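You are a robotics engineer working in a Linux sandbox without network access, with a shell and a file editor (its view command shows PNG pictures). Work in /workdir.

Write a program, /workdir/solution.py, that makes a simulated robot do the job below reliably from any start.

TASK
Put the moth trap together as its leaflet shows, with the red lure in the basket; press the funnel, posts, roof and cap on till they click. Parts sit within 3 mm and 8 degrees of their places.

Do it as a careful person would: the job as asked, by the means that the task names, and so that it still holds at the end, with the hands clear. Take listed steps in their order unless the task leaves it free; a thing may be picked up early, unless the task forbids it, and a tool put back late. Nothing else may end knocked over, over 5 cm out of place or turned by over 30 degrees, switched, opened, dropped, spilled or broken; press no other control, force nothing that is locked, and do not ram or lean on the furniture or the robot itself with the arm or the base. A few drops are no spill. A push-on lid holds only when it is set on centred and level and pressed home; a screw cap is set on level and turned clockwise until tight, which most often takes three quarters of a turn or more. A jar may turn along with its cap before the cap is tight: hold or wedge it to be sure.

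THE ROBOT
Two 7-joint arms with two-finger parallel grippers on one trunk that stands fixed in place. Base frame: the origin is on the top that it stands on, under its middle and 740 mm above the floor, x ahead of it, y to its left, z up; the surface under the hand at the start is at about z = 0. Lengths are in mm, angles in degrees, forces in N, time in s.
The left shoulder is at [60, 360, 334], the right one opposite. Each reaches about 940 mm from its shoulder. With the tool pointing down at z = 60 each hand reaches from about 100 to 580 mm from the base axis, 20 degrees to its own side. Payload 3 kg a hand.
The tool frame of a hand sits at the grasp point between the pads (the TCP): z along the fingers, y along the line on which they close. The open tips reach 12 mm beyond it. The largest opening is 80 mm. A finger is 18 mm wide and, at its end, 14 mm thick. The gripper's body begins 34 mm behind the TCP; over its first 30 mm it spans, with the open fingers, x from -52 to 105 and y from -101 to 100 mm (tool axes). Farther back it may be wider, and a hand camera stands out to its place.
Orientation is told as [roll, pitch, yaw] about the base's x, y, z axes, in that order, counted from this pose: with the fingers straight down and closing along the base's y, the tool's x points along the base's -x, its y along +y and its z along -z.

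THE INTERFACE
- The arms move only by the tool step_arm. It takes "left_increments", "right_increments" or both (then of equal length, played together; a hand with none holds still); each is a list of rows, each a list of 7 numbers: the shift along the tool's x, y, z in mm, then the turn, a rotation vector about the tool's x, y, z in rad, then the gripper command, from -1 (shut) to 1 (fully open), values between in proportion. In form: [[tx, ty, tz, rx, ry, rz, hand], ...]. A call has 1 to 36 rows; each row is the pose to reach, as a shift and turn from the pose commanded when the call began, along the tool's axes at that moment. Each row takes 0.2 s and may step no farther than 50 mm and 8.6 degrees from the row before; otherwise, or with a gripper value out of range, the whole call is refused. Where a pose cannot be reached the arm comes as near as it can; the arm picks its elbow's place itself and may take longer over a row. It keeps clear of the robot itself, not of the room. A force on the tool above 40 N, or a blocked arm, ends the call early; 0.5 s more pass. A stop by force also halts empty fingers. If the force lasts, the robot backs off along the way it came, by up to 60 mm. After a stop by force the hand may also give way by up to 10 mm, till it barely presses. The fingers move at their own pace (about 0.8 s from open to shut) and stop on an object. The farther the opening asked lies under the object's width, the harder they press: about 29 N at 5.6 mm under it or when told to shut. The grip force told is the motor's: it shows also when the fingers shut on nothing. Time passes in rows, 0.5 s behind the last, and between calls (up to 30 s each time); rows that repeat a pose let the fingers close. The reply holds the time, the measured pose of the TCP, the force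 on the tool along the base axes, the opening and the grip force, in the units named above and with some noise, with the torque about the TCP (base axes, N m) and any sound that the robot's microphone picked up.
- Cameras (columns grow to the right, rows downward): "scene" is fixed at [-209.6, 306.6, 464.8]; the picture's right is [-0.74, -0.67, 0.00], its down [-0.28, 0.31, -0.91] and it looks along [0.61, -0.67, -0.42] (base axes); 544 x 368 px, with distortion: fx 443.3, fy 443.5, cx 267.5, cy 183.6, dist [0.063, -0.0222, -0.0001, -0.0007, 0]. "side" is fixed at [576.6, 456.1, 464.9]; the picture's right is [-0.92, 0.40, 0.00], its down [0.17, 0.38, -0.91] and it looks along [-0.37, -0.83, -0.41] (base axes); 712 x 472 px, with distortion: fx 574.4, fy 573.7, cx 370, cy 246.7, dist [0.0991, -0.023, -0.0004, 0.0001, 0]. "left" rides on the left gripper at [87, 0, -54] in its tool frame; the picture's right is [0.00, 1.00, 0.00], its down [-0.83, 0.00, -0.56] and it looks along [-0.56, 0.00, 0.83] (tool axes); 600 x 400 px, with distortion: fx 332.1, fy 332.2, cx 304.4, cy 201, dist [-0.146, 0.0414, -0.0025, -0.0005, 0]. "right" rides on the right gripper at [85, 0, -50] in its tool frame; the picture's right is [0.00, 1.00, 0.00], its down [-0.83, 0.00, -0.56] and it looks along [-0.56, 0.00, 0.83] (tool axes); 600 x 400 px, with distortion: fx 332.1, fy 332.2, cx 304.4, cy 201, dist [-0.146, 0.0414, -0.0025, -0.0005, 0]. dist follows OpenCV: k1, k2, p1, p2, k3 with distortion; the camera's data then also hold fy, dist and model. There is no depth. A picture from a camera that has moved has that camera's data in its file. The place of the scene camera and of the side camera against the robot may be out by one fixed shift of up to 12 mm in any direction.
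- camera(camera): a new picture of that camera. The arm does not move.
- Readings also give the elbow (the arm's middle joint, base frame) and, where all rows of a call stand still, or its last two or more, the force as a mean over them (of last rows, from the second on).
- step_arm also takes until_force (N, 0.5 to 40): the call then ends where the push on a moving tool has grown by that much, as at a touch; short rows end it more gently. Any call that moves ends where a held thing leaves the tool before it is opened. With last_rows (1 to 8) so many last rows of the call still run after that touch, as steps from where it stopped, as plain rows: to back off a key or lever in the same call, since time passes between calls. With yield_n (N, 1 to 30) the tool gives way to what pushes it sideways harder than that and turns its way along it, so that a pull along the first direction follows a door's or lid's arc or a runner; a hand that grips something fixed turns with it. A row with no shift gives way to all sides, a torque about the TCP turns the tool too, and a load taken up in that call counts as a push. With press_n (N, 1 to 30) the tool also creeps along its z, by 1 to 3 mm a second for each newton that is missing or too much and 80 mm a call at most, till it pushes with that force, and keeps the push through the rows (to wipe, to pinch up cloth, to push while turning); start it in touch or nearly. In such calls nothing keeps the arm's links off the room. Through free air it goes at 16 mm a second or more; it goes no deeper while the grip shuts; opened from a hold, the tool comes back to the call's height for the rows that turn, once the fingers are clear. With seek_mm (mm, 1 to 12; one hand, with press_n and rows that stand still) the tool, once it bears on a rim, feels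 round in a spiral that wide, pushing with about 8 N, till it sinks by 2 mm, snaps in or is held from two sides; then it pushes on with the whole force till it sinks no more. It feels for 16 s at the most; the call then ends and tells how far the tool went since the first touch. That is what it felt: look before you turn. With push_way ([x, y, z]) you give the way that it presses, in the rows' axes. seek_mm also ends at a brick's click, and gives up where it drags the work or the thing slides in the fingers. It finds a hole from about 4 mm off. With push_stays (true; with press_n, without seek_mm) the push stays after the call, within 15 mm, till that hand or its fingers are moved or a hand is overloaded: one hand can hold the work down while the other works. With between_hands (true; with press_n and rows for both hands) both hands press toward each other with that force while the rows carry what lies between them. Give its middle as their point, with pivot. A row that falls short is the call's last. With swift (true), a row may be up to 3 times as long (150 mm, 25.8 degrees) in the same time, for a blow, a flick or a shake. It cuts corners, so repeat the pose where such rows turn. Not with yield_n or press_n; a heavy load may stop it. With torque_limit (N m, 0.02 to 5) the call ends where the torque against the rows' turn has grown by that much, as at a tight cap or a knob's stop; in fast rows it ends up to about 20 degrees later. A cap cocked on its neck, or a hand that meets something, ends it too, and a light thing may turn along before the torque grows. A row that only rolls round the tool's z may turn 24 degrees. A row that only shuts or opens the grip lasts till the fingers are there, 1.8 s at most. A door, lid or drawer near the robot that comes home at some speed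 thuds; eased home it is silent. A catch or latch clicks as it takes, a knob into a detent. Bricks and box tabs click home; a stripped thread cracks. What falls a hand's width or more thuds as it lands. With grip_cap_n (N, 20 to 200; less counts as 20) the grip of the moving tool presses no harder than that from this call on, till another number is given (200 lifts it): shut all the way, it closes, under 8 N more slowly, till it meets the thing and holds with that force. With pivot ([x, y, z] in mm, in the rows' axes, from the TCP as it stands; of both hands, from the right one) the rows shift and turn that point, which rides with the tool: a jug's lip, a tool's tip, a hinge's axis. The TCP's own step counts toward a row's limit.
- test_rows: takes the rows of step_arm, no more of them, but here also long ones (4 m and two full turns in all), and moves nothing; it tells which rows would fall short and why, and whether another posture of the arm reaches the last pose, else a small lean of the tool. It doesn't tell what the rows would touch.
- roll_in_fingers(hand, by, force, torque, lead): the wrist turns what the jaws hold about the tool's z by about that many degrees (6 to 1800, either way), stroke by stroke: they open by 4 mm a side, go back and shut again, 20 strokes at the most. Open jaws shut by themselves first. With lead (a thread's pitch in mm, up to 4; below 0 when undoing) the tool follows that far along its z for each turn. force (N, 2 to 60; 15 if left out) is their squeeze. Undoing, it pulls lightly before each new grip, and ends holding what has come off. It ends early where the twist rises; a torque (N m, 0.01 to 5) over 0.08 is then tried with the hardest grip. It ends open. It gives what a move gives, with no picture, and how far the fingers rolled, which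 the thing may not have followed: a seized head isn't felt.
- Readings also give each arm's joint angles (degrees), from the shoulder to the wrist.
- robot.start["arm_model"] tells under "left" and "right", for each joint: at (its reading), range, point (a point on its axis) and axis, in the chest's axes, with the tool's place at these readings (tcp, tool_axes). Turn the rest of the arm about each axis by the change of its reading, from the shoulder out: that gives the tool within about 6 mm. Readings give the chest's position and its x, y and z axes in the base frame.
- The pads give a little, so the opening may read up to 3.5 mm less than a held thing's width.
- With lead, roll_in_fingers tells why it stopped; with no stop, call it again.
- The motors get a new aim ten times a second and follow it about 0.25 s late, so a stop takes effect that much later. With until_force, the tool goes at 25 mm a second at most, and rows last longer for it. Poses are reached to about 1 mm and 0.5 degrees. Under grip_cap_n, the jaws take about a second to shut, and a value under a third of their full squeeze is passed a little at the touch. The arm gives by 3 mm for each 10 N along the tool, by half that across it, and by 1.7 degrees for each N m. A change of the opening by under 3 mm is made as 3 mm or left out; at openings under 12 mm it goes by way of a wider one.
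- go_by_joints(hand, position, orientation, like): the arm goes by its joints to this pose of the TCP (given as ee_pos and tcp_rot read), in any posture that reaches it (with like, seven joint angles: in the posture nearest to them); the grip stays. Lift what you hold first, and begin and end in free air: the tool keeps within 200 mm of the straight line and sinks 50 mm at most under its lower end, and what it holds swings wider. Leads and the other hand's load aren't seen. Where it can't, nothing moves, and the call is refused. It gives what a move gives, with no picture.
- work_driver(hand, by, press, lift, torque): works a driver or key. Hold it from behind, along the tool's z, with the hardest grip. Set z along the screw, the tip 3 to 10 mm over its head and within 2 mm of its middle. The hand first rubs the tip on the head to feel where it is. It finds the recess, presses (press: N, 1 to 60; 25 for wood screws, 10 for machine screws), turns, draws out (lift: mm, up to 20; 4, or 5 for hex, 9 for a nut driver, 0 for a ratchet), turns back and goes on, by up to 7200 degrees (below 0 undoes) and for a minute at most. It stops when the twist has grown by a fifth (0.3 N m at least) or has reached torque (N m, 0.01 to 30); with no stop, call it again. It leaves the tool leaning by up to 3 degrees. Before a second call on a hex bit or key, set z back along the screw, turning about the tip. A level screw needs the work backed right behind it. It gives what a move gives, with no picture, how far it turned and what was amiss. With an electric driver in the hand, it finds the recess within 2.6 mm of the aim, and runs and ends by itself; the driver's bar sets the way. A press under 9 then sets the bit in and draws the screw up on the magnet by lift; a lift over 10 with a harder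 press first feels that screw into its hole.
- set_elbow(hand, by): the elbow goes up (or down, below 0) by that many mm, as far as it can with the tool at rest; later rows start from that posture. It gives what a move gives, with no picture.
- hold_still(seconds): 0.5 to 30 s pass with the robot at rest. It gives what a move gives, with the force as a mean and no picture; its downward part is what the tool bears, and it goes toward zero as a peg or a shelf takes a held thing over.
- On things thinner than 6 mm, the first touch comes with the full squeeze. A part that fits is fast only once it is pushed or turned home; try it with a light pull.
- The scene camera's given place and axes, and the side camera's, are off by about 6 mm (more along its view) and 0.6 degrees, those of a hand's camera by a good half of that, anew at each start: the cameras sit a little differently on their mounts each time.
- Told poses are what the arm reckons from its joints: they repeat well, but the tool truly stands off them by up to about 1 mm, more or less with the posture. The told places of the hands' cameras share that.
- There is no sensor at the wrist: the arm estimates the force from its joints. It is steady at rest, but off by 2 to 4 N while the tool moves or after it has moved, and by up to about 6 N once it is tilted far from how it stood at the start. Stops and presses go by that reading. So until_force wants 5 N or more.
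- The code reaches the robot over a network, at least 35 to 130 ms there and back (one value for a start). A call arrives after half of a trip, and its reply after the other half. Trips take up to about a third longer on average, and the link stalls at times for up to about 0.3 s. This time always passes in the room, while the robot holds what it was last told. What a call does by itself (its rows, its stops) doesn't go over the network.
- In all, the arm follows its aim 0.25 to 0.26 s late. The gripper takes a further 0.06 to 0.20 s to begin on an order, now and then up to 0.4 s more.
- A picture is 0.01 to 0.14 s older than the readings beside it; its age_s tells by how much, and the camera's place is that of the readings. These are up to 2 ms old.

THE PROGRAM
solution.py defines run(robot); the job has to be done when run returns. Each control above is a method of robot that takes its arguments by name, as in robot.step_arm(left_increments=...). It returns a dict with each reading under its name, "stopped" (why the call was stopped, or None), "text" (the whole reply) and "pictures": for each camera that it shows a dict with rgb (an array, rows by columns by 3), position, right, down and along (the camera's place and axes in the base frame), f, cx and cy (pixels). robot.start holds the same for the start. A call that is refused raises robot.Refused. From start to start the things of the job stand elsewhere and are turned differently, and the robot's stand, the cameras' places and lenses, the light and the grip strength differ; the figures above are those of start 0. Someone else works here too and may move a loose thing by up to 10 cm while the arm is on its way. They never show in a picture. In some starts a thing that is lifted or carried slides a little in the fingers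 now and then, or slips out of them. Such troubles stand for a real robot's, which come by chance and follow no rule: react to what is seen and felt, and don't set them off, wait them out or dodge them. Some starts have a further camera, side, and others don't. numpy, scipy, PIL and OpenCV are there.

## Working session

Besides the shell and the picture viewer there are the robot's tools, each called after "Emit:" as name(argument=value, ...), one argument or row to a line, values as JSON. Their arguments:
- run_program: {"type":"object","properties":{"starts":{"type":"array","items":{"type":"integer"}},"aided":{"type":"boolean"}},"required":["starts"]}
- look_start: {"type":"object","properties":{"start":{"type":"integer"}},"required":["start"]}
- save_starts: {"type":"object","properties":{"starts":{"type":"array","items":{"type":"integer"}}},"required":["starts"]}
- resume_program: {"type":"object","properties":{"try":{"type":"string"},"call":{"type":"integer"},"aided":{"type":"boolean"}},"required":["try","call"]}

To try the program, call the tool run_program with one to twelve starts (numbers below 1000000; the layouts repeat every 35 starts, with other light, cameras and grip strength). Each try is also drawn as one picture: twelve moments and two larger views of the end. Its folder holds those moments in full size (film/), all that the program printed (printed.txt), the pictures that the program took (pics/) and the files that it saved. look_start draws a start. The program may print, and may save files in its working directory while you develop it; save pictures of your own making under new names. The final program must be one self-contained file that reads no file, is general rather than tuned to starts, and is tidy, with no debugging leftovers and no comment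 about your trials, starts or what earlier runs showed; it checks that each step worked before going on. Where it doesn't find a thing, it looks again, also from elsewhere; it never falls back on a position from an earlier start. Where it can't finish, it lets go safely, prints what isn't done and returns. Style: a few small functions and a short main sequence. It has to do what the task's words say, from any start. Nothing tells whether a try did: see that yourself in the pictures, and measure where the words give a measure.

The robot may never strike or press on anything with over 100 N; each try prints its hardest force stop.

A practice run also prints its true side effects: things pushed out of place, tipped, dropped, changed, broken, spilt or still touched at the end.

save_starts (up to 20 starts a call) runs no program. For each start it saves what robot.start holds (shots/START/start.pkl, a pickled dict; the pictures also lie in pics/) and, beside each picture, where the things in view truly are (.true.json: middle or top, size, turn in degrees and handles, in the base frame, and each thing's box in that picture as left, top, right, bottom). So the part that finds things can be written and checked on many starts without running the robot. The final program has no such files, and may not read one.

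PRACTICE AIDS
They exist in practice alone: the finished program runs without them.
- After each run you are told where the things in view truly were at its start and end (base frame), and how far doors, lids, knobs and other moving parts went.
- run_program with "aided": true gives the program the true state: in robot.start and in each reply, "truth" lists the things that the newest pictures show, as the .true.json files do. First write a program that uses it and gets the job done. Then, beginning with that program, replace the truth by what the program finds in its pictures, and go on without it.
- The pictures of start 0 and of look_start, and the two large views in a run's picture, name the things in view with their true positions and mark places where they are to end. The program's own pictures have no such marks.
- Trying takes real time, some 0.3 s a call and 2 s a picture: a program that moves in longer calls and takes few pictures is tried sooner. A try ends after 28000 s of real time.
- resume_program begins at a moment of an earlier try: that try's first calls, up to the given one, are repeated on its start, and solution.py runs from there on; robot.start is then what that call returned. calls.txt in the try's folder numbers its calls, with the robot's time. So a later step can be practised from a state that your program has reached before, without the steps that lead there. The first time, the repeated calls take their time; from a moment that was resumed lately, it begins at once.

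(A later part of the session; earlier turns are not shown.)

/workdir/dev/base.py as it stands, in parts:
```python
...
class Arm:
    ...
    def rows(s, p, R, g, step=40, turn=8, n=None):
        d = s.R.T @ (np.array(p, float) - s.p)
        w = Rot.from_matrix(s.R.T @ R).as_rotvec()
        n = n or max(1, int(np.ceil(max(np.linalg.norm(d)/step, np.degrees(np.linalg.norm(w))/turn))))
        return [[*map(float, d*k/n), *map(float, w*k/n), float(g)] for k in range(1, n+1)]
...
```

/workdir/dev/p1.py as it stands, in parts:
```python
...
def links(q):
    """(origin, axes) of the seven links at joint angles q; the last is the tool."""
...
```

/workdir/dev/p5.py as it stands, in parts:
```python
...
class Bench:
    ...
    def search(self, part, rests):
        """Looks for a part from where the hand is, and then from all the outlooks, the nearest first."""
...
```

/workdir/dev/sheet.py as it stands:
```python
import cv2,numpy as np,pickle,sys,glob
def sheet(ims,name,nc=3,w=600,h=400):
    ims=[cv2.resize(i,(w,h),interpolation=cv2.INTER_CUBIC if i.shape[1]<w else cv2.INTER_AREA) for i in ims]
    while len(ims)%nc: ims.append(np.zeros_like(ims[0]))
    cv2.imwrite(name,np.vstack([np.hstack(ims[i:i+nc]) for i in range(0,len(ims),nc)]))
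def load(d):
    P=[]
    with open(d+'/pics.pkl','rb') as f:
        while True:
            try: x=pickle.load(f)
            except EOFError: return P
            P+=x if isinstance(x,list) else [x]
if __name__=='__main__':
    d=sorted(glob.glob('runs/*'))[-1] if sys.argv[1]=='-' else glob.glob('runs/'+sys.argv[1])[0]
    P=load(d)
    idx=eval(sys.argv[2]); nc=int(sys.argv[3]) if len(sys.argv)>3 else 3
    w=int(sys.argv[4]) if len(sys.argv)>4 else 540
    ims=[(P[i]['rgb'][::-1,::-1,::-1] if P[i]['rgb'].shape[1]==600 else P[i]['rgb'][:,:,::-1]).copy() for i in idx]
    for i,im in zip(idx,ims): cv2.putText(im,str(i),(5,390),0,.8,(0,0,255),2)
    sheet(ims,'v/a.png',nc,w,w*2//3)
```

```bash
cd /workdir; cat > dev/t10.py <<'E'
from lib import *
import re
seen=set(); ok=[]; bad=[]
for d in sorted(glob.glob('runs/01[012]*')):
    cur=None
    for l in open(d+'/log.txt'):
        m=re.search(r' g [-\d.]+ \[([-\d ]+)\]',l)
        if m:
            q=np.array(m.group(1).split(),float)
            if 'swing' in l and cur is not None: ok.append((cur,q))
            cur=q
        m=re.search(r'refused \[([-\d. ]+)\]',l)
        if m:
            q=np.array(m.group(1).split(),float)
            if (tuple(cur),tuple(q)) not in seen: seen.add((tuple(cur),tuple(q))); bad.append((cur,q))
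def info(a,b):
    Q=np.linspace(a,b,30); P=links(Q)[-1][0]; line=np.linspace(P[0],P[-1],200)
    dev=np.linalg.norm(P[:,None]-line,axis=2).min(1).max(); sink=min(P[0,2],P[-1,2])-P[:,2].min()
    h=1e-3; T=links(b)[-1]; J=[]
    for i in range(7):
        T2=links(b+h*np.eye(7)[i])[-1]; J.append(np.r_[(T2[0]-T[0])/300,Rotation.from_matrix(T2[1]@T[1].T).as_rotvec()]/np.radians(h))
    return '%s -> %s dev %.0f sink %.0f smin %.3f'%(a.astype(int),b.astype(int),dev,sink,np.linalg.svd(np.array(J))[1].min()),P[-1].round()
for a,b in bad: print(*info(a,b))
print(len(ok))
for a,b in ok:
    if abs(b[4])>50: print('ok',*info(a,b))
E
python3 dev/t10.py
```

```text
[ 54  -8  -2 152 132 -15 -72] -> [ 78 -10   9 149  66   4 -68] dev 59 sink 0 smin 0.110 [156. 138. 284.]
[ 54  -8  -2 152 132 -15 -72] -> [ 73 -12   9 150  72   8 -53] dev 53 sink 0 smin 0.137 [187. 119. 281.]
[ 54  -8  -2 152 132 -15 -72] -> [ 70 -10  19 149  56   9 -59] dev 74 sink 0 smin 0.153 [120. 145. 277.]
[ 54  -8  -2 152 132 -15 -72] -> [ 86 -13  -6 157  60   0 -81] dev 44 sink 0 smin 0.080 [212.  79. 254.]
[ 54  -8  -2 152 132 -15 -72] -> [ 77 -10   3 151  85  -2 -78] dev 32 sink 0 smin 0.062 [235.  83. 261.]
[ 29   5   3 160 152 -27 -32] -> [ 31   3  -6 163 157 -23 -29] dev 1 sink 0 smin 0.193 [ 237. -349.  105.]
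[  45   12    8  159 -122  -17   51] -> [ 34  -6   5 159 -38   7  -4] dev 56 sink 0 smin 0.118 [378. -56. 181.]
[  -4    0   16  156 -130  -26   26] -> [  -3    4   -1  162 -154  -23   31] dev 7 sink 0 smin 0.185 [ 238. -302.  104.]
[  30  -10  -29  157 -116  -10   12] -> [  23    4  -11  164 -156  -22   19] dev 25 sink 0 smin 0.177 [ 200. -267.   99.]
[  14    4    3  149 -114  -11 -141] -> [  42   -1   -4  145  -68    2 -156] dev 13 sink 0 smin 0.091 [421.  18. 237.]
[  14    4    3  149 -114  -11 -141] -> [  45    4    7  140  -59    3 -156] dev 29 sink 0 smin 0.098 [348. 117. 235.]
[  14    4    3  149 -114  -11 -141] -> [  47   -1   -2  144  -55    6 -161] dev 22 sink 0 smin 0.119 [399.  55. 245.]
[   5   -5   -9  158 -136  -23 -148] -> [  -4    4   -1  162 -154  -23 -149] dev 5 sink 0 smin 0.185 [ 239. -305.  104.]
[ 59  -2  14 149 147 -20 -69] -> [ 75  -4  14 150  94  -8 -71] dev 24 sink 0 smin 0.020 [186.  82. 220.]
[ 59  -2  14 149 147 -20 -69] -> [ 76  -3  16 141 103  -1 -78] dev 33 sink 0 smin 0.074 [133. 149. 258.]
[ 30   7   5 156 150 -24 -42] -> [ 47   2   7 134 112   8 -50] dev 63 sink 0 smin 0.143 [430.  57. 256.]
[ 32   6   8 148 135 -16 -48] -> [ 48   8   7 134  74  10 -60] dev 47 sink 0 smin 0.157 [428.  82. 219.]
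[ 32   6   8 148 135 -16 -48] -> [ 62   7  13 126  53  24 -70] dev 113 sink 0 smin 0.266 [217. 240. 283.]
[ 32   6   8 148 135 -16 -48] -> [ 44   4   9 134  85   3 -60] dev 36 sink 0 smin 0.106 [463.  49. 260.]
[ 32   6   8 148 135 -16 -48] -> [ 54   7  15 127  52  17 -84] dev 93 sink 0 smin 0.214 [301. 217. 287.]
[ 32   6   8 148 135 -16 -48] -> [ 70   5   1 124  49  28 -67] dev 114 sink 0 smin 0.297 [250. 237. 313.]
[ 32   6   8 148 135 -16 -48] -> [ 56   7  12 124  48  22 -63] dev 101 sink 0 smin 0.253 [301. 228. 304.]
[ 32   6   8 148 135 -16 -48] -> [ 61  11  13 127  56  25 -68] dev 107 sink 0 smin 0.275 [219. 226. 232.]
[ 32   6   8 148 135 -16 -48] -> [ 66   9   4 127  52  21 -59] dev 98 sink 0 smin 0.245 [277. 217. 256.]
[  10    4   40  165 -134  -13   56] -> [ 20  -3  21 158 -54   4  -4] dev 40 sink 0 smin 0.082 [349. -35. 164.]
[  9  -3  31 160 -70 -12  10] -> [ 26  -9   2 159  20  20 -50] dev 45 sink 0 smin 0.251 [ 431. -169.  179.]
[   6   11    0  139 -150  -25 -110] -> [  36    8    1  146  -79    9 -110] dev 21 sink 0 smin 0.141 [405. -32. 135.]
[   6   11    0  139 -150  -25 -110] -> [  35    5    2  143  -91    4 -114] dev 20 sink 0 smin 0.109 [411.  -3. 179.]
[   6   11    0  139 -150  -25 -110] -> [  29   10   -1  140 -102   -4 -113] dev 8 sink 0 smin 0.054 [438. -46. 155.]
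[   6   11    0  139 -150  -25 -110] -> [  43    5   -1  142  -82    3 -122] dev 27 sink 0 smin 0.102 [390.  39. 193.]
[   6   11    0  139 -150  -25 -110] -> [  29   11    0  142 -100   -1 -108] dev 9 sink 0 smin 0.075 [426. -54. 133.]
[   6   11    0  139 -150  -25 -110] -> [  42   11    0  140  -75   11 -109] dev 29 sink 0 smin 0.161 [414.  20. 146.]
[   6   11    0  139 -150  -25 -110] -> [  41    2   -1  136  -83   10 -111] dev 33 sink 0 smin 0.155 [459.  40. 258.]
[   6   11    0  139 -150  -25 -110] -> [  38    9    0  140  -95    3 -112] dev 20 sink 0 smin 0.104 [409.  10. 162.]
[   6   11    0  139 -150  -25 -110] -> [  34    8    2  138  -86    0 -112] dev 19 sink 0 smin 0.083 [437.  23. 196.]
[  26    5  -10  151 -125  -10   22] -> [ 39  -1 -10 155 -36  -4 -29] dev 18 sink 0 smin 0.034 [452. -74. 199.]
[  26    5  -10  151 -125  -10   22] -> [ 39  -6  -7 155 -52  11 -21] dev 12 sink 0 smin 0.154 [426. -86. 197.]
[-14  12   5 156 148 -22 -27] -> [ 20  -7   2 158  82  12 -59] dev 75 sink 0 smin 0.152 [ 460. -245.  172.]
406
ok [  50   -5   26  150    4   35 -153] -> [  30   -3   54  148   59   16 -152] dev 7 sink 0 smin 0.198 [141. 125. 202.]
ok [  30   -3   54  148   59   16 -152] -> [  -1    6   62  151   99   -4 -152] dev 31 sink 0 smin 0.041 [335. -38. 142.]
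ok [  -1    6   62  151   99   -4 -152] -> [ -36   18   74  156  136  -26 -148] dev 34 sink 1 smin 0.175 [ 286. -252.  100.]
ok [ -27   20   65  157  129  -23 -139] -> [  10   13   45  146   93   -3 -138] dev 31 sink 1 smin 0.057 [375. -35. 119.]
ok [  10   13   45  146   93   -3 -138] -> [  44    7   27  141   52   20 -140] dev 26 sink 0 smin 0.235 [232. 132. 176.]
ok [ 73  -2   0 141   0  41 -48] -> [ 59   0  -9 148 -58   4 -50] dev 15 sink 0 smin 0.104 [335.  64. 208.]
ok [ 59   0  -9 148 -58   4 -50] -> [  92   10  -56  154 -100   -5  -53] dev 14 sink 0 smin 0.036 [320. -79. 104.]
ok [  92   10  -56  154 -100   -5  -53] -> [ 103   16  -68  157 -139  -22  -49] dev 13 sink 2 smin 0.157 [ 227. -186.   90.]
ok [  91   18  -58  158 -131  -20  -60] -> [ 79   9 -45 152 -91  -5 -56] dev 16 sink 0 smin 0.040 [349. -63. 117.]
ok [ 69  -4  -7 141 -18  34 -50] -> [ 50   2 -19 151 -90  14 -51] dev 36 sink 0 smin 0.175 [ 422. -104.  145.]
ok [ 50   2 -19 151 -90  14 -51] -> [  39    8  -39  160 -160  -14  -56] dev 26 sink 0 smin 0.103 [ 267. -335.   78.]
ok [  25   11  -30  162 -147  -11  -74] -> [ 42  -4 -14 147 -83  18 -72] dev 49 sink 0 smin 0.207 [ 486. -109.  220.]
ok [ 68  14  -6  92   6 114   7] -> [ 64   8  -8 120  77  42 -36] dev 80 sink 0 smin 0.386 [356. 208. 320.]
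ok [ 64   8  -8 120  77  42 -36] -> [ 64   4   2 153 149 -24 -71] dev 69 sink 0 smin 0.163 [ 243. -156.  126.]
ok [ 61   4   4 153 150 -24 -72] -> [ 54  -8  -2 152 132 -15 -72] dev 7 sink 0 smin 0.060 [ 362. -140.  198.]
ok [ 54  -8  -2 152 132 -15 -72] -> [ 69 -14   1 151 117   8 -93] dev 20 sink 0 smin 0.140 [265.  49. 259.]
ok [ 69 -14   1 151 117   8 -93] -> [ 77  -5  10 148  58  16 -86] dev 17 sink 0 smin 0.196 [111. 135. 229.]
ok [ 63  10   8 139  50  11 -28] -> [ 52   4   9 152  93 -12 -20] dev 23 sink 0 smin 0.009 [367. -68. 154.]
ok [ 52   4   9 152  93 -12 -20] -> [ 29   5   3 160 152 -27 -32] dev 53 sink 0 smin 0.219 [ 254. -333.  113.]
ok [ 29   5   3 160 152 -27 -32] -> [ 25   0   9 138  82  41  -8] dev 94 sink 6 smin 0.374 [467.  -3. 254.]
ok [ 40  -5  -4 162 -11  23  17] -> [ 40  -2   7 161 -65   6  36] dev 18 sink 0 smin 0.101 [282. -35. 133.]
ok [ 40  -2   7 161 -65   6  36] -> [  45    2   13  159 -121  -11   56] dev 25 sink 0 smin 0.015 [124. -51. 114.]
ok [  45    2   13  159 -121  -11   56] -> [  52    7   24  157 -145  -15   71] dev 6 sink 0 smin 0.087 [ 32. -97.  96.]
ok [  58    8   19  157 -145  -16   72] -> [  45   12    8  159 -122  -17   51] dev 2 sink 0 smin 0.083 [101. -90.  82.]
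ok [  45   12    8  159 -122  -17   51] -> [ 36   6   8 157 -73  -4  20] dev 22 sink 0 smin 0.040 [273. -14. 116.]
ok [-18 -15  52 162  25  29  -7] -> [-10  -5  30 159 -66  -3  10] dev 35 sink 0 smin 0.039 [ 427. -139.  174.]
ok [-10  -5  30 159 -66  -3  10] -> [  -4    0   16  156 -130  -26   26] dev 22 sink 0 smin 0.145 [ 301. -176.  154.]
ok [  -4    0   16  156 -130  -26   26] -> [  0 -10  10 151 -69  39  16] dev 72 sink 1 smin 0.351 [ 515. -343.  232.]
ok [ 43 -10  -6 151  -2  39   9] -> [ 35 -10 -16 154 -60  14  12] dev 5 sink 0 smin 0.182 [ 485. -174.  227.]
ok [ 35 -10 -16 154 -60  14  12] -> [  30  -10  -29  157 -116  -10   12] dev 7 sink 0 smin 0.032 [ 416. -229.  197.]
ok [  30  -10  -29  157 -116  -10   12] -> [ 24 -12 -15 140 -55  42  14] dev 36 sink 0 smin 0.399 [ 573. -336.  318.]
ok [ 69  10   5 132 -25  26 -67] -> [  27    3   19  148 -106  -17 -118] dev 49 sink 0 smin 0.045 [241.  31. 183.]
ok [  27    3   19  148 -106  -17 -118] -> [  -8    7    3  156 -152  -24 -135] dev 45 sink 0 smin 0.187 [ 284. -301.  106.]
ok [  -7    8    3  155 -152  -24 -135] -> [  14    4    3  149 -114  -11 -141] dev 12 sink 0 smin 0.012 [ 400. -135.  150.]
ok [  14    4    3  149 -114  -11 -141] -> [  29    2   13  141  -78    1 -151] dev 16 sink 0 smin 0.085 [398.  57. 235.]
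ok [  72    8    5  137   -4   23 -175] -> [  48   -7    8  142  -58    7 -157] dev 17 sink 0 smin 0.129 [324. 124. 313.]
ok [  48   -7    8  142  -58    7 -157] -> [   5   -5   -9  158 -136  -23 -148] dev 78 sink 0 smin 0.130 [ 337. -264.  161.]
ok [   5   -5   -9  158 -136  -23 -148] -> [  3 -15  -2 158 -67  54 -74] dev 88 sink 0 smin 0.452 [ 437. -459.  221.]
ok [ 68  14  -5  92   6 114   8] -> [ 65  12  -6 110  52  72 -18] dev 25 sink 0 smin 0.462 [246. 211. 323.]
ok [ 65  12  -6 110  52  72 -18] -> [ 61  11  -5 128  99  29 -44] dev 34 sink 0 smin 0.293 [380. 154. 226.]
ok [ 61  11  -5 128  99  29 -44] -> [ 58   5   6 151 150 -25 -71] dev 43 sink 1 smin 0.174 [ 252. -153.  127.]
ok [ 55   5   9 151 149 -25 -72] -> [ 59  -2  14 149 147 -20 -69] dev 3 sink 0 smin 0.106 [238. -68. 168.]
ok [ 59  -2  14 149 147 -20 -69] -> [ 65  -4  25 149 118  -8 -65] dev 13 sink 0 smin 0.018 [167.  53. 199.]
ok [ 65  -4  25 149 118  -8 -65] -> [ 65   4  22 145  69   4 -61] dev 11 sink 0 smin 0.110 [152. 141. 189.]
ok [ 71   6   6 137  20  35  91] -> [ 60   2   7 141  73  11  42] dev 23 sink 0 smin 0.160 [309. 114. 222.]
ok [ 60   2   7 141  73  11  42] -> [ 34   3   2 157 139 -23 -40] dev 88 sink 0 smin 0.140 [ 322. -301.  124.]
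ok [ 34   3   2 157 139 -23 -40] -> [ 32   7   3 156 150 -24 -42] dev 1 sink 0 smin 0.181 [ 287. -300.  106.]
ok [ 30   7   5 156 150 -24 -42] -> [ 32   6   8 148 135 -16 -48] dev 6 sink 0 smin 0.071 [ 386. -213.  129.]
ok [ 32   6   8 148 135 -16 -48] -> [ 30   5   7 154 140 -24 -42] dev 2 sink 0 smin 0.151 [ 331. -285.  123.]
ok [ 30   5   7 154 140 -24 -42] -> [ 35   8  -1 155 151 -24 -44] dev 1 sink 0 smin 0.186 [ 291. -301.  104.]
ok [ 34   7   1 156 150 -24 -42] -> [ 34   2  -4 157 124 -19 -37] dev 3 sink 0 smin 0.081 [ 373. -324.  132.]
ok [ 34   2  -4 157 124 -19 -37] -> [ 32  -2  -2 138  73  38 -11] dev 56 sink 0 smin 0.356 [497. -44. 266.]
ok [ 12  -1  24 156  -6  28  54] -> [ 17   2  27 160 -72   7  57] dev 18 sink 0 smin 0.102 [287. -53. 110.]
ok [ 17   2  27 160 -72   7  57] -> [  22    4   28  165 -133  -14   54] dev 29 sink 0 smin 0.058 [ 109. -135.   93.]
ok [  21    5   31  163 -140  -14   62] -> [  19    4   32  164 -138  -14   59] dev 0 sink 0 smin 0.062 [ 113. -137.   94.]
ok [  10    4   40  165 -134  -13   56] -> [  9  -3  31 160 -70 -12  10] dev 27 sink 0 smin 0.021 [294. -11. 174.]
ok [  9  -3  31 160 -70 -12  10] -> [  32    3   19  159 -118  -14   35] dev 18 sink 0 smin 0.036 [148. -56. 118.]
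ok [  32    3   19  159 -118  -14   35] -> [  67   10   -2  155 -146  -22   40] dev 12 sink 0 smin 0.163 [  77. -116.   93.]
ok [  71   10   -6  155 -147  -23   42] -> [ 57   3  -7 135 -68  43  29] dev 115 sink 2 smin 0.395 [460.   5. 239.]
ok [ 77  16   2 129  -1  35 -38] -> [ 46  10   9 139 -53   0 -68] dev 20 sink 0 smin 0.084 [320. 138. 197.]
ok [ 46  10   9 139 -53   0 -68] -> [  24   11    6  144 -100  -12  -92] dev 16 sink 0 smin 0.014 [373. -29. 142.]
ok [  24   11    6  144 -100  -12  -92] -> [   4   11    1  147 -149  -24 -114] dev 11 sink 0 smin 0.178 [ 340. -250.  109.]
ok [   4   12    1  147 -150  -24 -114] -> [   6   11    0  139 -150  -25 -110] dev 2 sink 0 smin 0.176 [ 404. -240.  134.]
ok [   6   11    0  139 -150  -25 -110] -> [   5   12    1  146 -150  -24 -113] dev 1 sink 0 smin 0.183 [ 342. -247.  106.]
ok [   5   12    0  146 -150  -24 -113] -> [  4  -8  -2 140 -69  34 -56] dev 86 sink 0 smin 0.330 [ 593. -381.  303.]
ok [ 68  14  -6  92   6 114   8] -> [ 44  11  -2 125 -70  47  24] dev 23 sink 0 smin 0.420 [554. -31. 241.]
ok [ 44  11  -2 125 -70  47  24] -> [  23    8   -2  158 -146  -22   38] dev 61 sink 5 smin 0.161 [ 224. -203.   96.]
ok [  25    8   -3  158 -146  -21   38] -> [  26    5  -10  151 -125  -10   22] dev 10 sink 0 smin 0.021 [ 373. -169.  122.]
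ok [  26    5  -10  151 -125  -10   22] -> [ 34  -1  -5 153 -71   2  -2] dev 5 sink 0 smin 0.086 [418. -74. 178.]
ok [ 82 -11 -27 163 -11  27 -84] -> [  66  -10  -33  165   71    9 -120] dev 28 sink 0 smin 0.108 [ 385. -186.  142.]
ok [  66  -10  -33  165   71    9 -120] -> [  52   -9  -38  168  145   -9 -146] dev 40 sink 0 smin 0.070 [ 281. -351.  104.]
ok [  53   -9  -37  168  142   -9 -142] -> [  51  -11  -14  171  106    4 -140] dev 15 sink 0 smin 0.089 [ 321. -237.  116.]
ok [  51  -11  -14  171  106    4 -140] -> [  54  -11  -10  162   60   23 -134] dev 17 sink 0 smin 0.220 [334. -86. 166.]
ok [ 54 -22   4 160   2  42 -48] -> [ 24  -5   0 158  76  10 -38] dev 52 sink 0 smin 0.137 [ 457. -237.  162.]
ok [ 24  -5   0 158  76  10 -38] -> [-14  12   4 155 150 -22 -28] dev 79 sink 0 smin 0.182 [ 258. -472.   83.]
ok [-14  12   5 156 148 -22 -27] -> [-14  12   5 156 148 -22 -27] dev 0 sink 0 smin 0.179 [ 253. -472.   83.]
ok [-17  12   8 156 148 -22 -27] -> [-10  -1   9 145  77  44 -10] dev 97 sink 4 smin 0.393 [ 539. -290.  208.]
```

```bash
cd /workdir; cat > dev/t10.py <<'E'
from lib import *
import re
seen=set(); rows=[]
for d in sorted(glob.glob('runs/01[012]*')):
    cur=None; g=0
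    for l in open(d+'/log.txt'):
        m=re.search(r' g ([-\d.]+) \[([-\d ]+)\]',l)
        if m:
            q=np.array(m.group(2).split(),float)
            if 'swing' in l and cur is not None: rows.append(('ok',g,cur,q))
            cur=q; g=float(m.group(1))
        m=re.search(r'refused \[([-\d. ]+)\]',l)
        if m:
            q=np.array(m.group(1).split(),float)
            if (tuple(cur),tuple(q)) not in seen: seen.add((tuple(cur),tuple(q))); rows.append(('BAD',g,cur,q))
out=[]
for k,g,a,b in rows:
    if g<5: continue
    Q=np.linspace(a,b,30); R=links(Q)[-1][1]; up=R[:,2,:]; ang=lambda u,v:np.degrees(np.arccos(np.clip(u@v,-1,1)))
    t=np.degrees(np.arccos(-R[:,2,2])); d0=ang(up,up[0]); d1=ang(up,up[-1])
    out.append((d0.max(),'%s %s -> %s tool tilt %.0f max %.0f end %.0f | load tip max %.0f end %.0f  both %.0f'%(k,a.astype(int),b.astype(int),t[0],t.max(),t[-1],d0.max(),d0[-1],np.minimum(d0,d1).max())))
for _,l in sorted(out)[-75:]: print(l)
E
python3 dev/t10.py
```

```text
ok [ 68  -4  12 140   6  32 -17] -> [ 80  12   3 139   0  28 -80] tool tilt 12 max 12 end 1 | load tip max 11 end 11  both 6
ok [ 79   9 -45 152 -91  -5 -56] -> [ 78  -2 -28 147 -49  14 -59] tool tilt 21 max 28 end 27 | load tip max 12 end 12  both 7
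ok [ 34  -1  -5 153 -71   2  -2] -> [ 41  -7   1 155 -15  14 -29] tool tilt 27 max 27 end 19 | load tip max 12 end 12  both 6
BAD [  14    4    3  149 -114  -11 -141] -> [  45    4    7  140  -59    3 -156] tool tilt 25 max 35 end 35 | load tip max 12 end 12  both 7
BAD [   6   11    0  139 -150  -25 -110] -> [  29   11    0  142 -100   -1 -108] tool tilt 15 max 27 end 27 | load tip max 12 end 12  both 6
ok [  14    4    3  149 -114  -11 -141] -> [  29    2   13  141  -78    1 -151] tool tilt 25 max 37 end 37 | load tip max 12 end 12  both 6
BAD [   6   11    0  139 -150  -25 -110] -> [  36    8    1  146  -79    9 -110] tool tilt 15 max 27 end 26 | load tip max 13 end 11  both 5
ok [ 70   0   5 152   1  17 -60] -> [ 66   5  11 140  -2  35 106] tool tilt 11 max 11 end 0 | load tip max 13 end 11  both 8
ok [ 59  -2  14 149 147 -20 -69] -> [ 65  -4  25 149 118  -8 -65] tool tilt 19 max 32 end 32 | load tip max 13 end 13  both 6
ok [ 79  -6 -10 156  -5  17  20] -> [ 73   7   5 137  -1  36  90] tool tilt 13 max 13 end 0 | load tip max 13 end 13  both 7
ok [ 81  -1 -14 166  -1  15   7] -> [ 79  -6 -10 156  -5  17  20] tool tilt 0 max 13 end 13 | load tip max 13 end 13  both 6
BAD [  26    5  -10  151 -125  -10   22] -> [ 39  -1 -10 155 -36  -4 -29] tool tilt 20 max 29 end 29 | load tip max 13 end 13  both 7
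ok [ 26  -8   1 166  -2  46  -2] -> [ 30 -17   1 160 -14  43 -36] tool tilt 24 max 24 end 11 | load tip max 14 end 14  both 7
ok [ 55   5   9 151 149 -25 -72] -> [ 59  -2  14 149 147 -20 -69] tool tilt 12 max 19 end 19 | load tip max 14 end 14  both 7
ok [ 57 -11   2 147   3  18  -5] -> [ 68  -4  12 140   6  32 -17] tool tilt 26 max 26 end 12 | load tip max 14 end 14  both 7
ok [ 18  -2  17 155 -23   9 -12] -> [ 22  -7   6 157  19  21 -47] tool tilt 19 max 19 end 12 | load tip max 14 end 14  both 7
ok [ 30 -17   1 160 -14  43 -36] -> [ 33 -17   2 164 -48  25 -87] tool tilt 11 max 24 end 24 | load tip max 14 end 14  both 8
BAD [ 54  -8  -2 152 132 -15 -72] -> [ 73 -12   9 150  72   8 -53] tool tilt 28 max 40 end 40 | load tip max 14 end 14  both 8
ok [ 30   7   5 156 150 -24 -42] -> [ 32   6   8 148 135 -16 -48] tool tilt 12 max 18 end 18 | load tip max 14 end 14  both 7
ok [ 42  -2  16 168   2  14   7] -> [ 36  -8  12 164  17  10  28] tool tilt 0 max 14 end 14 | load tip max 14 end 14  both 7
ok [ 36  -8  12 164  17  10  28] -> [ 25 -12   6 161   1  32  94] tool tilt 14 max 14 end 1 | load tip max 15 end 15  both 9
ok [ 41  -7   1 155 -15  14 -29] -> [ 51  -9   4 159  20  21 -53] tool tilt 19 max 19 end 12 | load tip max 15 end 15  both 7
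BAD [   6   11    0  139 -150  -25 -110] -> [  29   10   -1  140 -102   -4 -113] tool tilt 15 max 29 end 29 | load tip max 15 end 15  both 7
BAD [   6   11    0  139 -150  -25 -110] -> [  42   11    0  140  -75   11 -109] tool tilt 15 max 29 end 28 | load tip max 15 end 14  both 7
ok [ 55   6  -8 140   2  19 -72] -> [ 72  11  -2 135   0  34 -65] tool tilt 15 max 15 end 0 | load tip max 15 end 15  both 7
ok [ 56   9   1 159   2  12 -60] -> [ 55   6  -8 140   2  19 -72] tool tilt 1 max 15 end 15 | load tip max 15 end 15  both 7
ok [  45   12    8  159 -122  -17   51] -> [ 36   6   8 157 -73  -4  20] tool tilt 16 max 19 end 19 | load tip max 17 end 17  both 8
ok [  54  -11  -10  162   60   23 -134] -> [  51  -11   -2  153   15   44 -129] tool tilt 27 max 27 end 12 | load tip max 17 end 17  both 8
BAD [   6   11    0  139 -150  -25 -110] -> [  38    9    0  140  -95    3 -112] tool tilt 15 max 31 end 31 | load tip max 17 end 17  both 8
ok [ -23   -3   49  173   12    9 -152] -> [   8   -4   40  155    0   11 -148] tool tilt 0 max 17 end 17 | load tip max 17 end 17  both 8
ok [   8   -4   40  155    0   11 -148] -> [  51   -5   25  150    3   35 -152] tool tilt 17 max 17 end 1 | load tip max 18 end 18  both 9
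BAD [   6   11    0  139 -150  -25 -110] -> [  35    5    2  143  -91    4 -114] tool tilt 15 max 32 end 32 | load tip max 18 end 18  both 9
BAD [   6   11    0  139 -150  -25 -110] -> [  43    5   -1  142  -82    3 -122] tool tilt 15 max 33 end 33 | load tip max 18 end 18  both 9
ok [ 65   4  22 145  69   4 -61] -> [ 81  12   2 142  22  17 -58] tool tilt 30 max 30 end 12 | load tip max 19 end 19  both 10
ok [ 77  -5  10 148  58  16 -86] -> [ 82  12   1 140  24  26 -90] tool tilt 31 max 31 end 11 | load tip max 20 end 20  both 10
BAD [   6   11    0  139 -150  -25 -110] -> [  34    8    2  138  -86    0 -112] tool tilt 15 max 34 end 34 | load tip max 20 end 20  both 10
ok [  48    5   12  138  -41   14 -163] -> [  75    7    3  136   -2   25 -175] tool tilt 28 max 28 end 12 | load tip max 20 end 20  both 10
ok [ 54  -8  -2 152 132 -15 -72] -> [ 69 -14   1 151 117   8 -93] tool tilt 28 max 47 end 47 | load tip max 20 end 20  both 10
ok [  -7    8    3  155 -152  -24 -135] -> [  14    4    3  149 -114  -11 -141] tool tilt 12 max 25 end 25 | load tip max 20 end 20  both 10
BAD [  9  -3  31 160 -70 -12  10] -> [ 26  -9   2 159  20  20 -50] tool tilt 28 max 28 end 13 | load tip max 20 end 20  both 11
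ok [  10    4   40  165 -134  -13   56] -> [  9  -3  31 160 -70 -12  10] tool tilt 12 max 28 end 28 | load tip max 20 end 20  both 10
ok [ 61   4   4 153 150 -24 -72] -> [ 54  -8  -2 152 132 -15 -72] tool tilt 12 max 28 end 28 | load tip max 20 end 20  both 10
ok [  5  10  -1 169   7   1   7] -> [ 45  -4   8 146  14  18   6] tool tilt 0 max 21 end 21 | load tip max 21 end 21  both 10
ok [ 45  -4   8 146  14  18   6] -> [ 64  -5   8 138   1  47   7] tool tilt 21 max 21 end 0 | load tip max 21 end 21  both 10
BAD [  10    4   40  165 -134  -13   56] -> [ 20  -3  21 158 -54   4  -4] tool tilt 12 max 23 end 23 | load tip max 21 end 21  both 10
ok [  25    8   -3  158 -146  -21   38] -> [  26    5  -10  151 -125  -10   22] tool tilt 12 max 20 end 20 | load tip max 21 end 21  both 11
BAD [ 54  -8  -2 152 132 -15 -72] -> [ 70 -10  19 149  56   9 -59] tool tilt 28 max 39 end 35 | load tip max 21 end 21  both 13
ok [ 52  -9   2 170   0  44   6] -> [ 51 -20   4 155 -18  41 -33] tool tilt 25 max 25 end 14 | load tip max 21 end 21  both 12
BAD [ 59  -2  14 149 147 -20 -69] -> [ 75  -4  14 150  94  -8 -71] tool tilt 19 max 34 end 34 | load tip max 22 end 22  both 11
BAD [ 32   6   8 148 135 -16 -48] -> [ 48   8   7 134  74  10 -60] tool tilt 18 max 37 end 37 | load tip max 22 end 22  both 13
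BAD [ 32   6   8 148 135 -16 -48] -> [ 61  11  13 127  56  25 -68] tool tilt 18 max 38 end 36 | load tip max 22 end 22  both 15
BAD [-14  12   5 156 148 -22 -27] -> [ 20  -7   2 158  82  12 -59] tool tilt 12 max 29 end 29 | load tip max 22 end 22  both 14
ok [  91   18  -58  158 -131  -20  -60] -> [ 79   9 -45 152 -91  -5 -56] tool tilt 1 max 21 end 21 | load tip max 22 end 22  both 12
BAD [ 54  -8  -2 152 132 -15 -72] -> [ 77 -10   3 151  85  -2 -78] tool tilt 28 max 39 end 39 | load tip max 23 end 23  both 12
BAD [ 32   6   8 148 135 -16 -48] -> [ 66   9   4 127  52  21 -59] tool tilt 18 max 38 end 35 | load tip max 23 end 23  both 17
BAD [  45   12    8  159 -122  -17   51] -> [ 34  -6   5 159 -38   7  -4] tool tilt 16 max 22 end 22 | load tip max 23 end 23  both 11
BAD [ 54  -8  -2 152 132 -15 -72] -> [ 78 -10   9 149  66   4 -68] tool tilt 28 max 40 end 39 | load tip max 24 end 24  both 14
BAD [ 59  -2  14 149 147 -20 -69] -> [ 76  -3  16 141 103  -1 -78] tool tilt 19 max 42 end 42 | load tip max 25 end 25  both 13
ok [  24   16    9  147   -8   17 -185] -> [  25    1   13  144   -6   10 -154] tool tilt 0 max 25 end 25 | load tip max 25 end 25  both 13
ok [  25    1   13  144   -6   10 -154] -> [ 61 -19   4 158   2  42 -71] tool tilt 25 max 25 end 1 | load tip max 25 end 25  both 15
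ok [ 35  -7  -2 165  -1  22  52] -> [ 57 -11   2 147   3  18  -5] tool tilt 0 max 26 end 26 | load tip max 26 end 26  both 14
ok [ -27   20   65  157  129  -23 -139] -> [  10   13   45  146   93   -3 -138] tool tilt 1 max 25 end 25 | load tip max 26 end 26  both 13
BAD [ 32   6   8 148 135 -16 -48] -> [ 44   4   9 134  85   3 -60] tool tilt 18 max 42 end 42 | load tip max 26 end 26  both 14
ok [ 78  -2 -28 147 -49  14 -59] -> [ 88  -5 -16 139  -2  45 -62] tool tilt 27 max 27 end 1 | load tip max 27 end 27  both 13
BAD [   6   11    0  139 -150  -25 -110] -> [  41    2   -1  136  -83   10 -111] tool tilt 15 max 42 end 42 | load tip max 27 end 27  both 14
BAD [ 32   6   8 148 135 -16 -48] -> [ 62   7  13 126  53  24 -70] tool tilt 18 max 40 end 38 | load tip max 27 end 27  both 19
ok [  44    7   27  141   52   20 -140] -> [  70    8    0  134    0   38 -139] tool tilt 27 max 27 end 0 | load tip max 27 end 27  both 14
BAD [ 32   6   8 148 135 -16 -48] -> [ 70   5   1 124  49  28 -67] tool tilt 18 max 42 end 37 | load tip max 28 end 27  both 21
ok [ 69 -14   1 151 117   8 -93] -> [ 77  -5  10 148  58  16 -86] tool tilt 47 max 47 end 31 | load tip max 28 end 28  both 15
BAD [ 32   6   8 148 135 -16 -48] -> [ 56   7  12 124  48  22 -63] tool tilt 18 max 41 end 38 | load tip max 28 end 28  both 20
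BAD [ 54  -8  -2 152 132 -15 -72] -> [ 86 -13  -6 157  60   0 -81] tool tilt 28 max 37 end 36 | load tip max 31 end 31  both 17
BAD [ 32   6   8 148 135 -16 -48] -> [ 54   7  15 127  52  17 -84] tool tilt 18 max 40 end 38 | load tip max 35 end 35  both 23
ok [  25   11  -30  162 -147  -11  -74] -> [ 42  -4 -14 147 -83  18 -72] tool tilt 1 max 38 end 38 | load tip max 38 end 38  both 21
ok [ 42  -4 -14 147 -83  18 -72] -> [ 64  -7   8 137   2  49 -68] tool tilt 38 max 38 end 1 | load tip max 39 end 39  both 21
BAD [ 30   7   5 156 150 -24 -42] -> [ 47   2   7 134 112   8 -50] tool tilt 12 max 48 end 48 | load tip max 44 end 44  both 23
```

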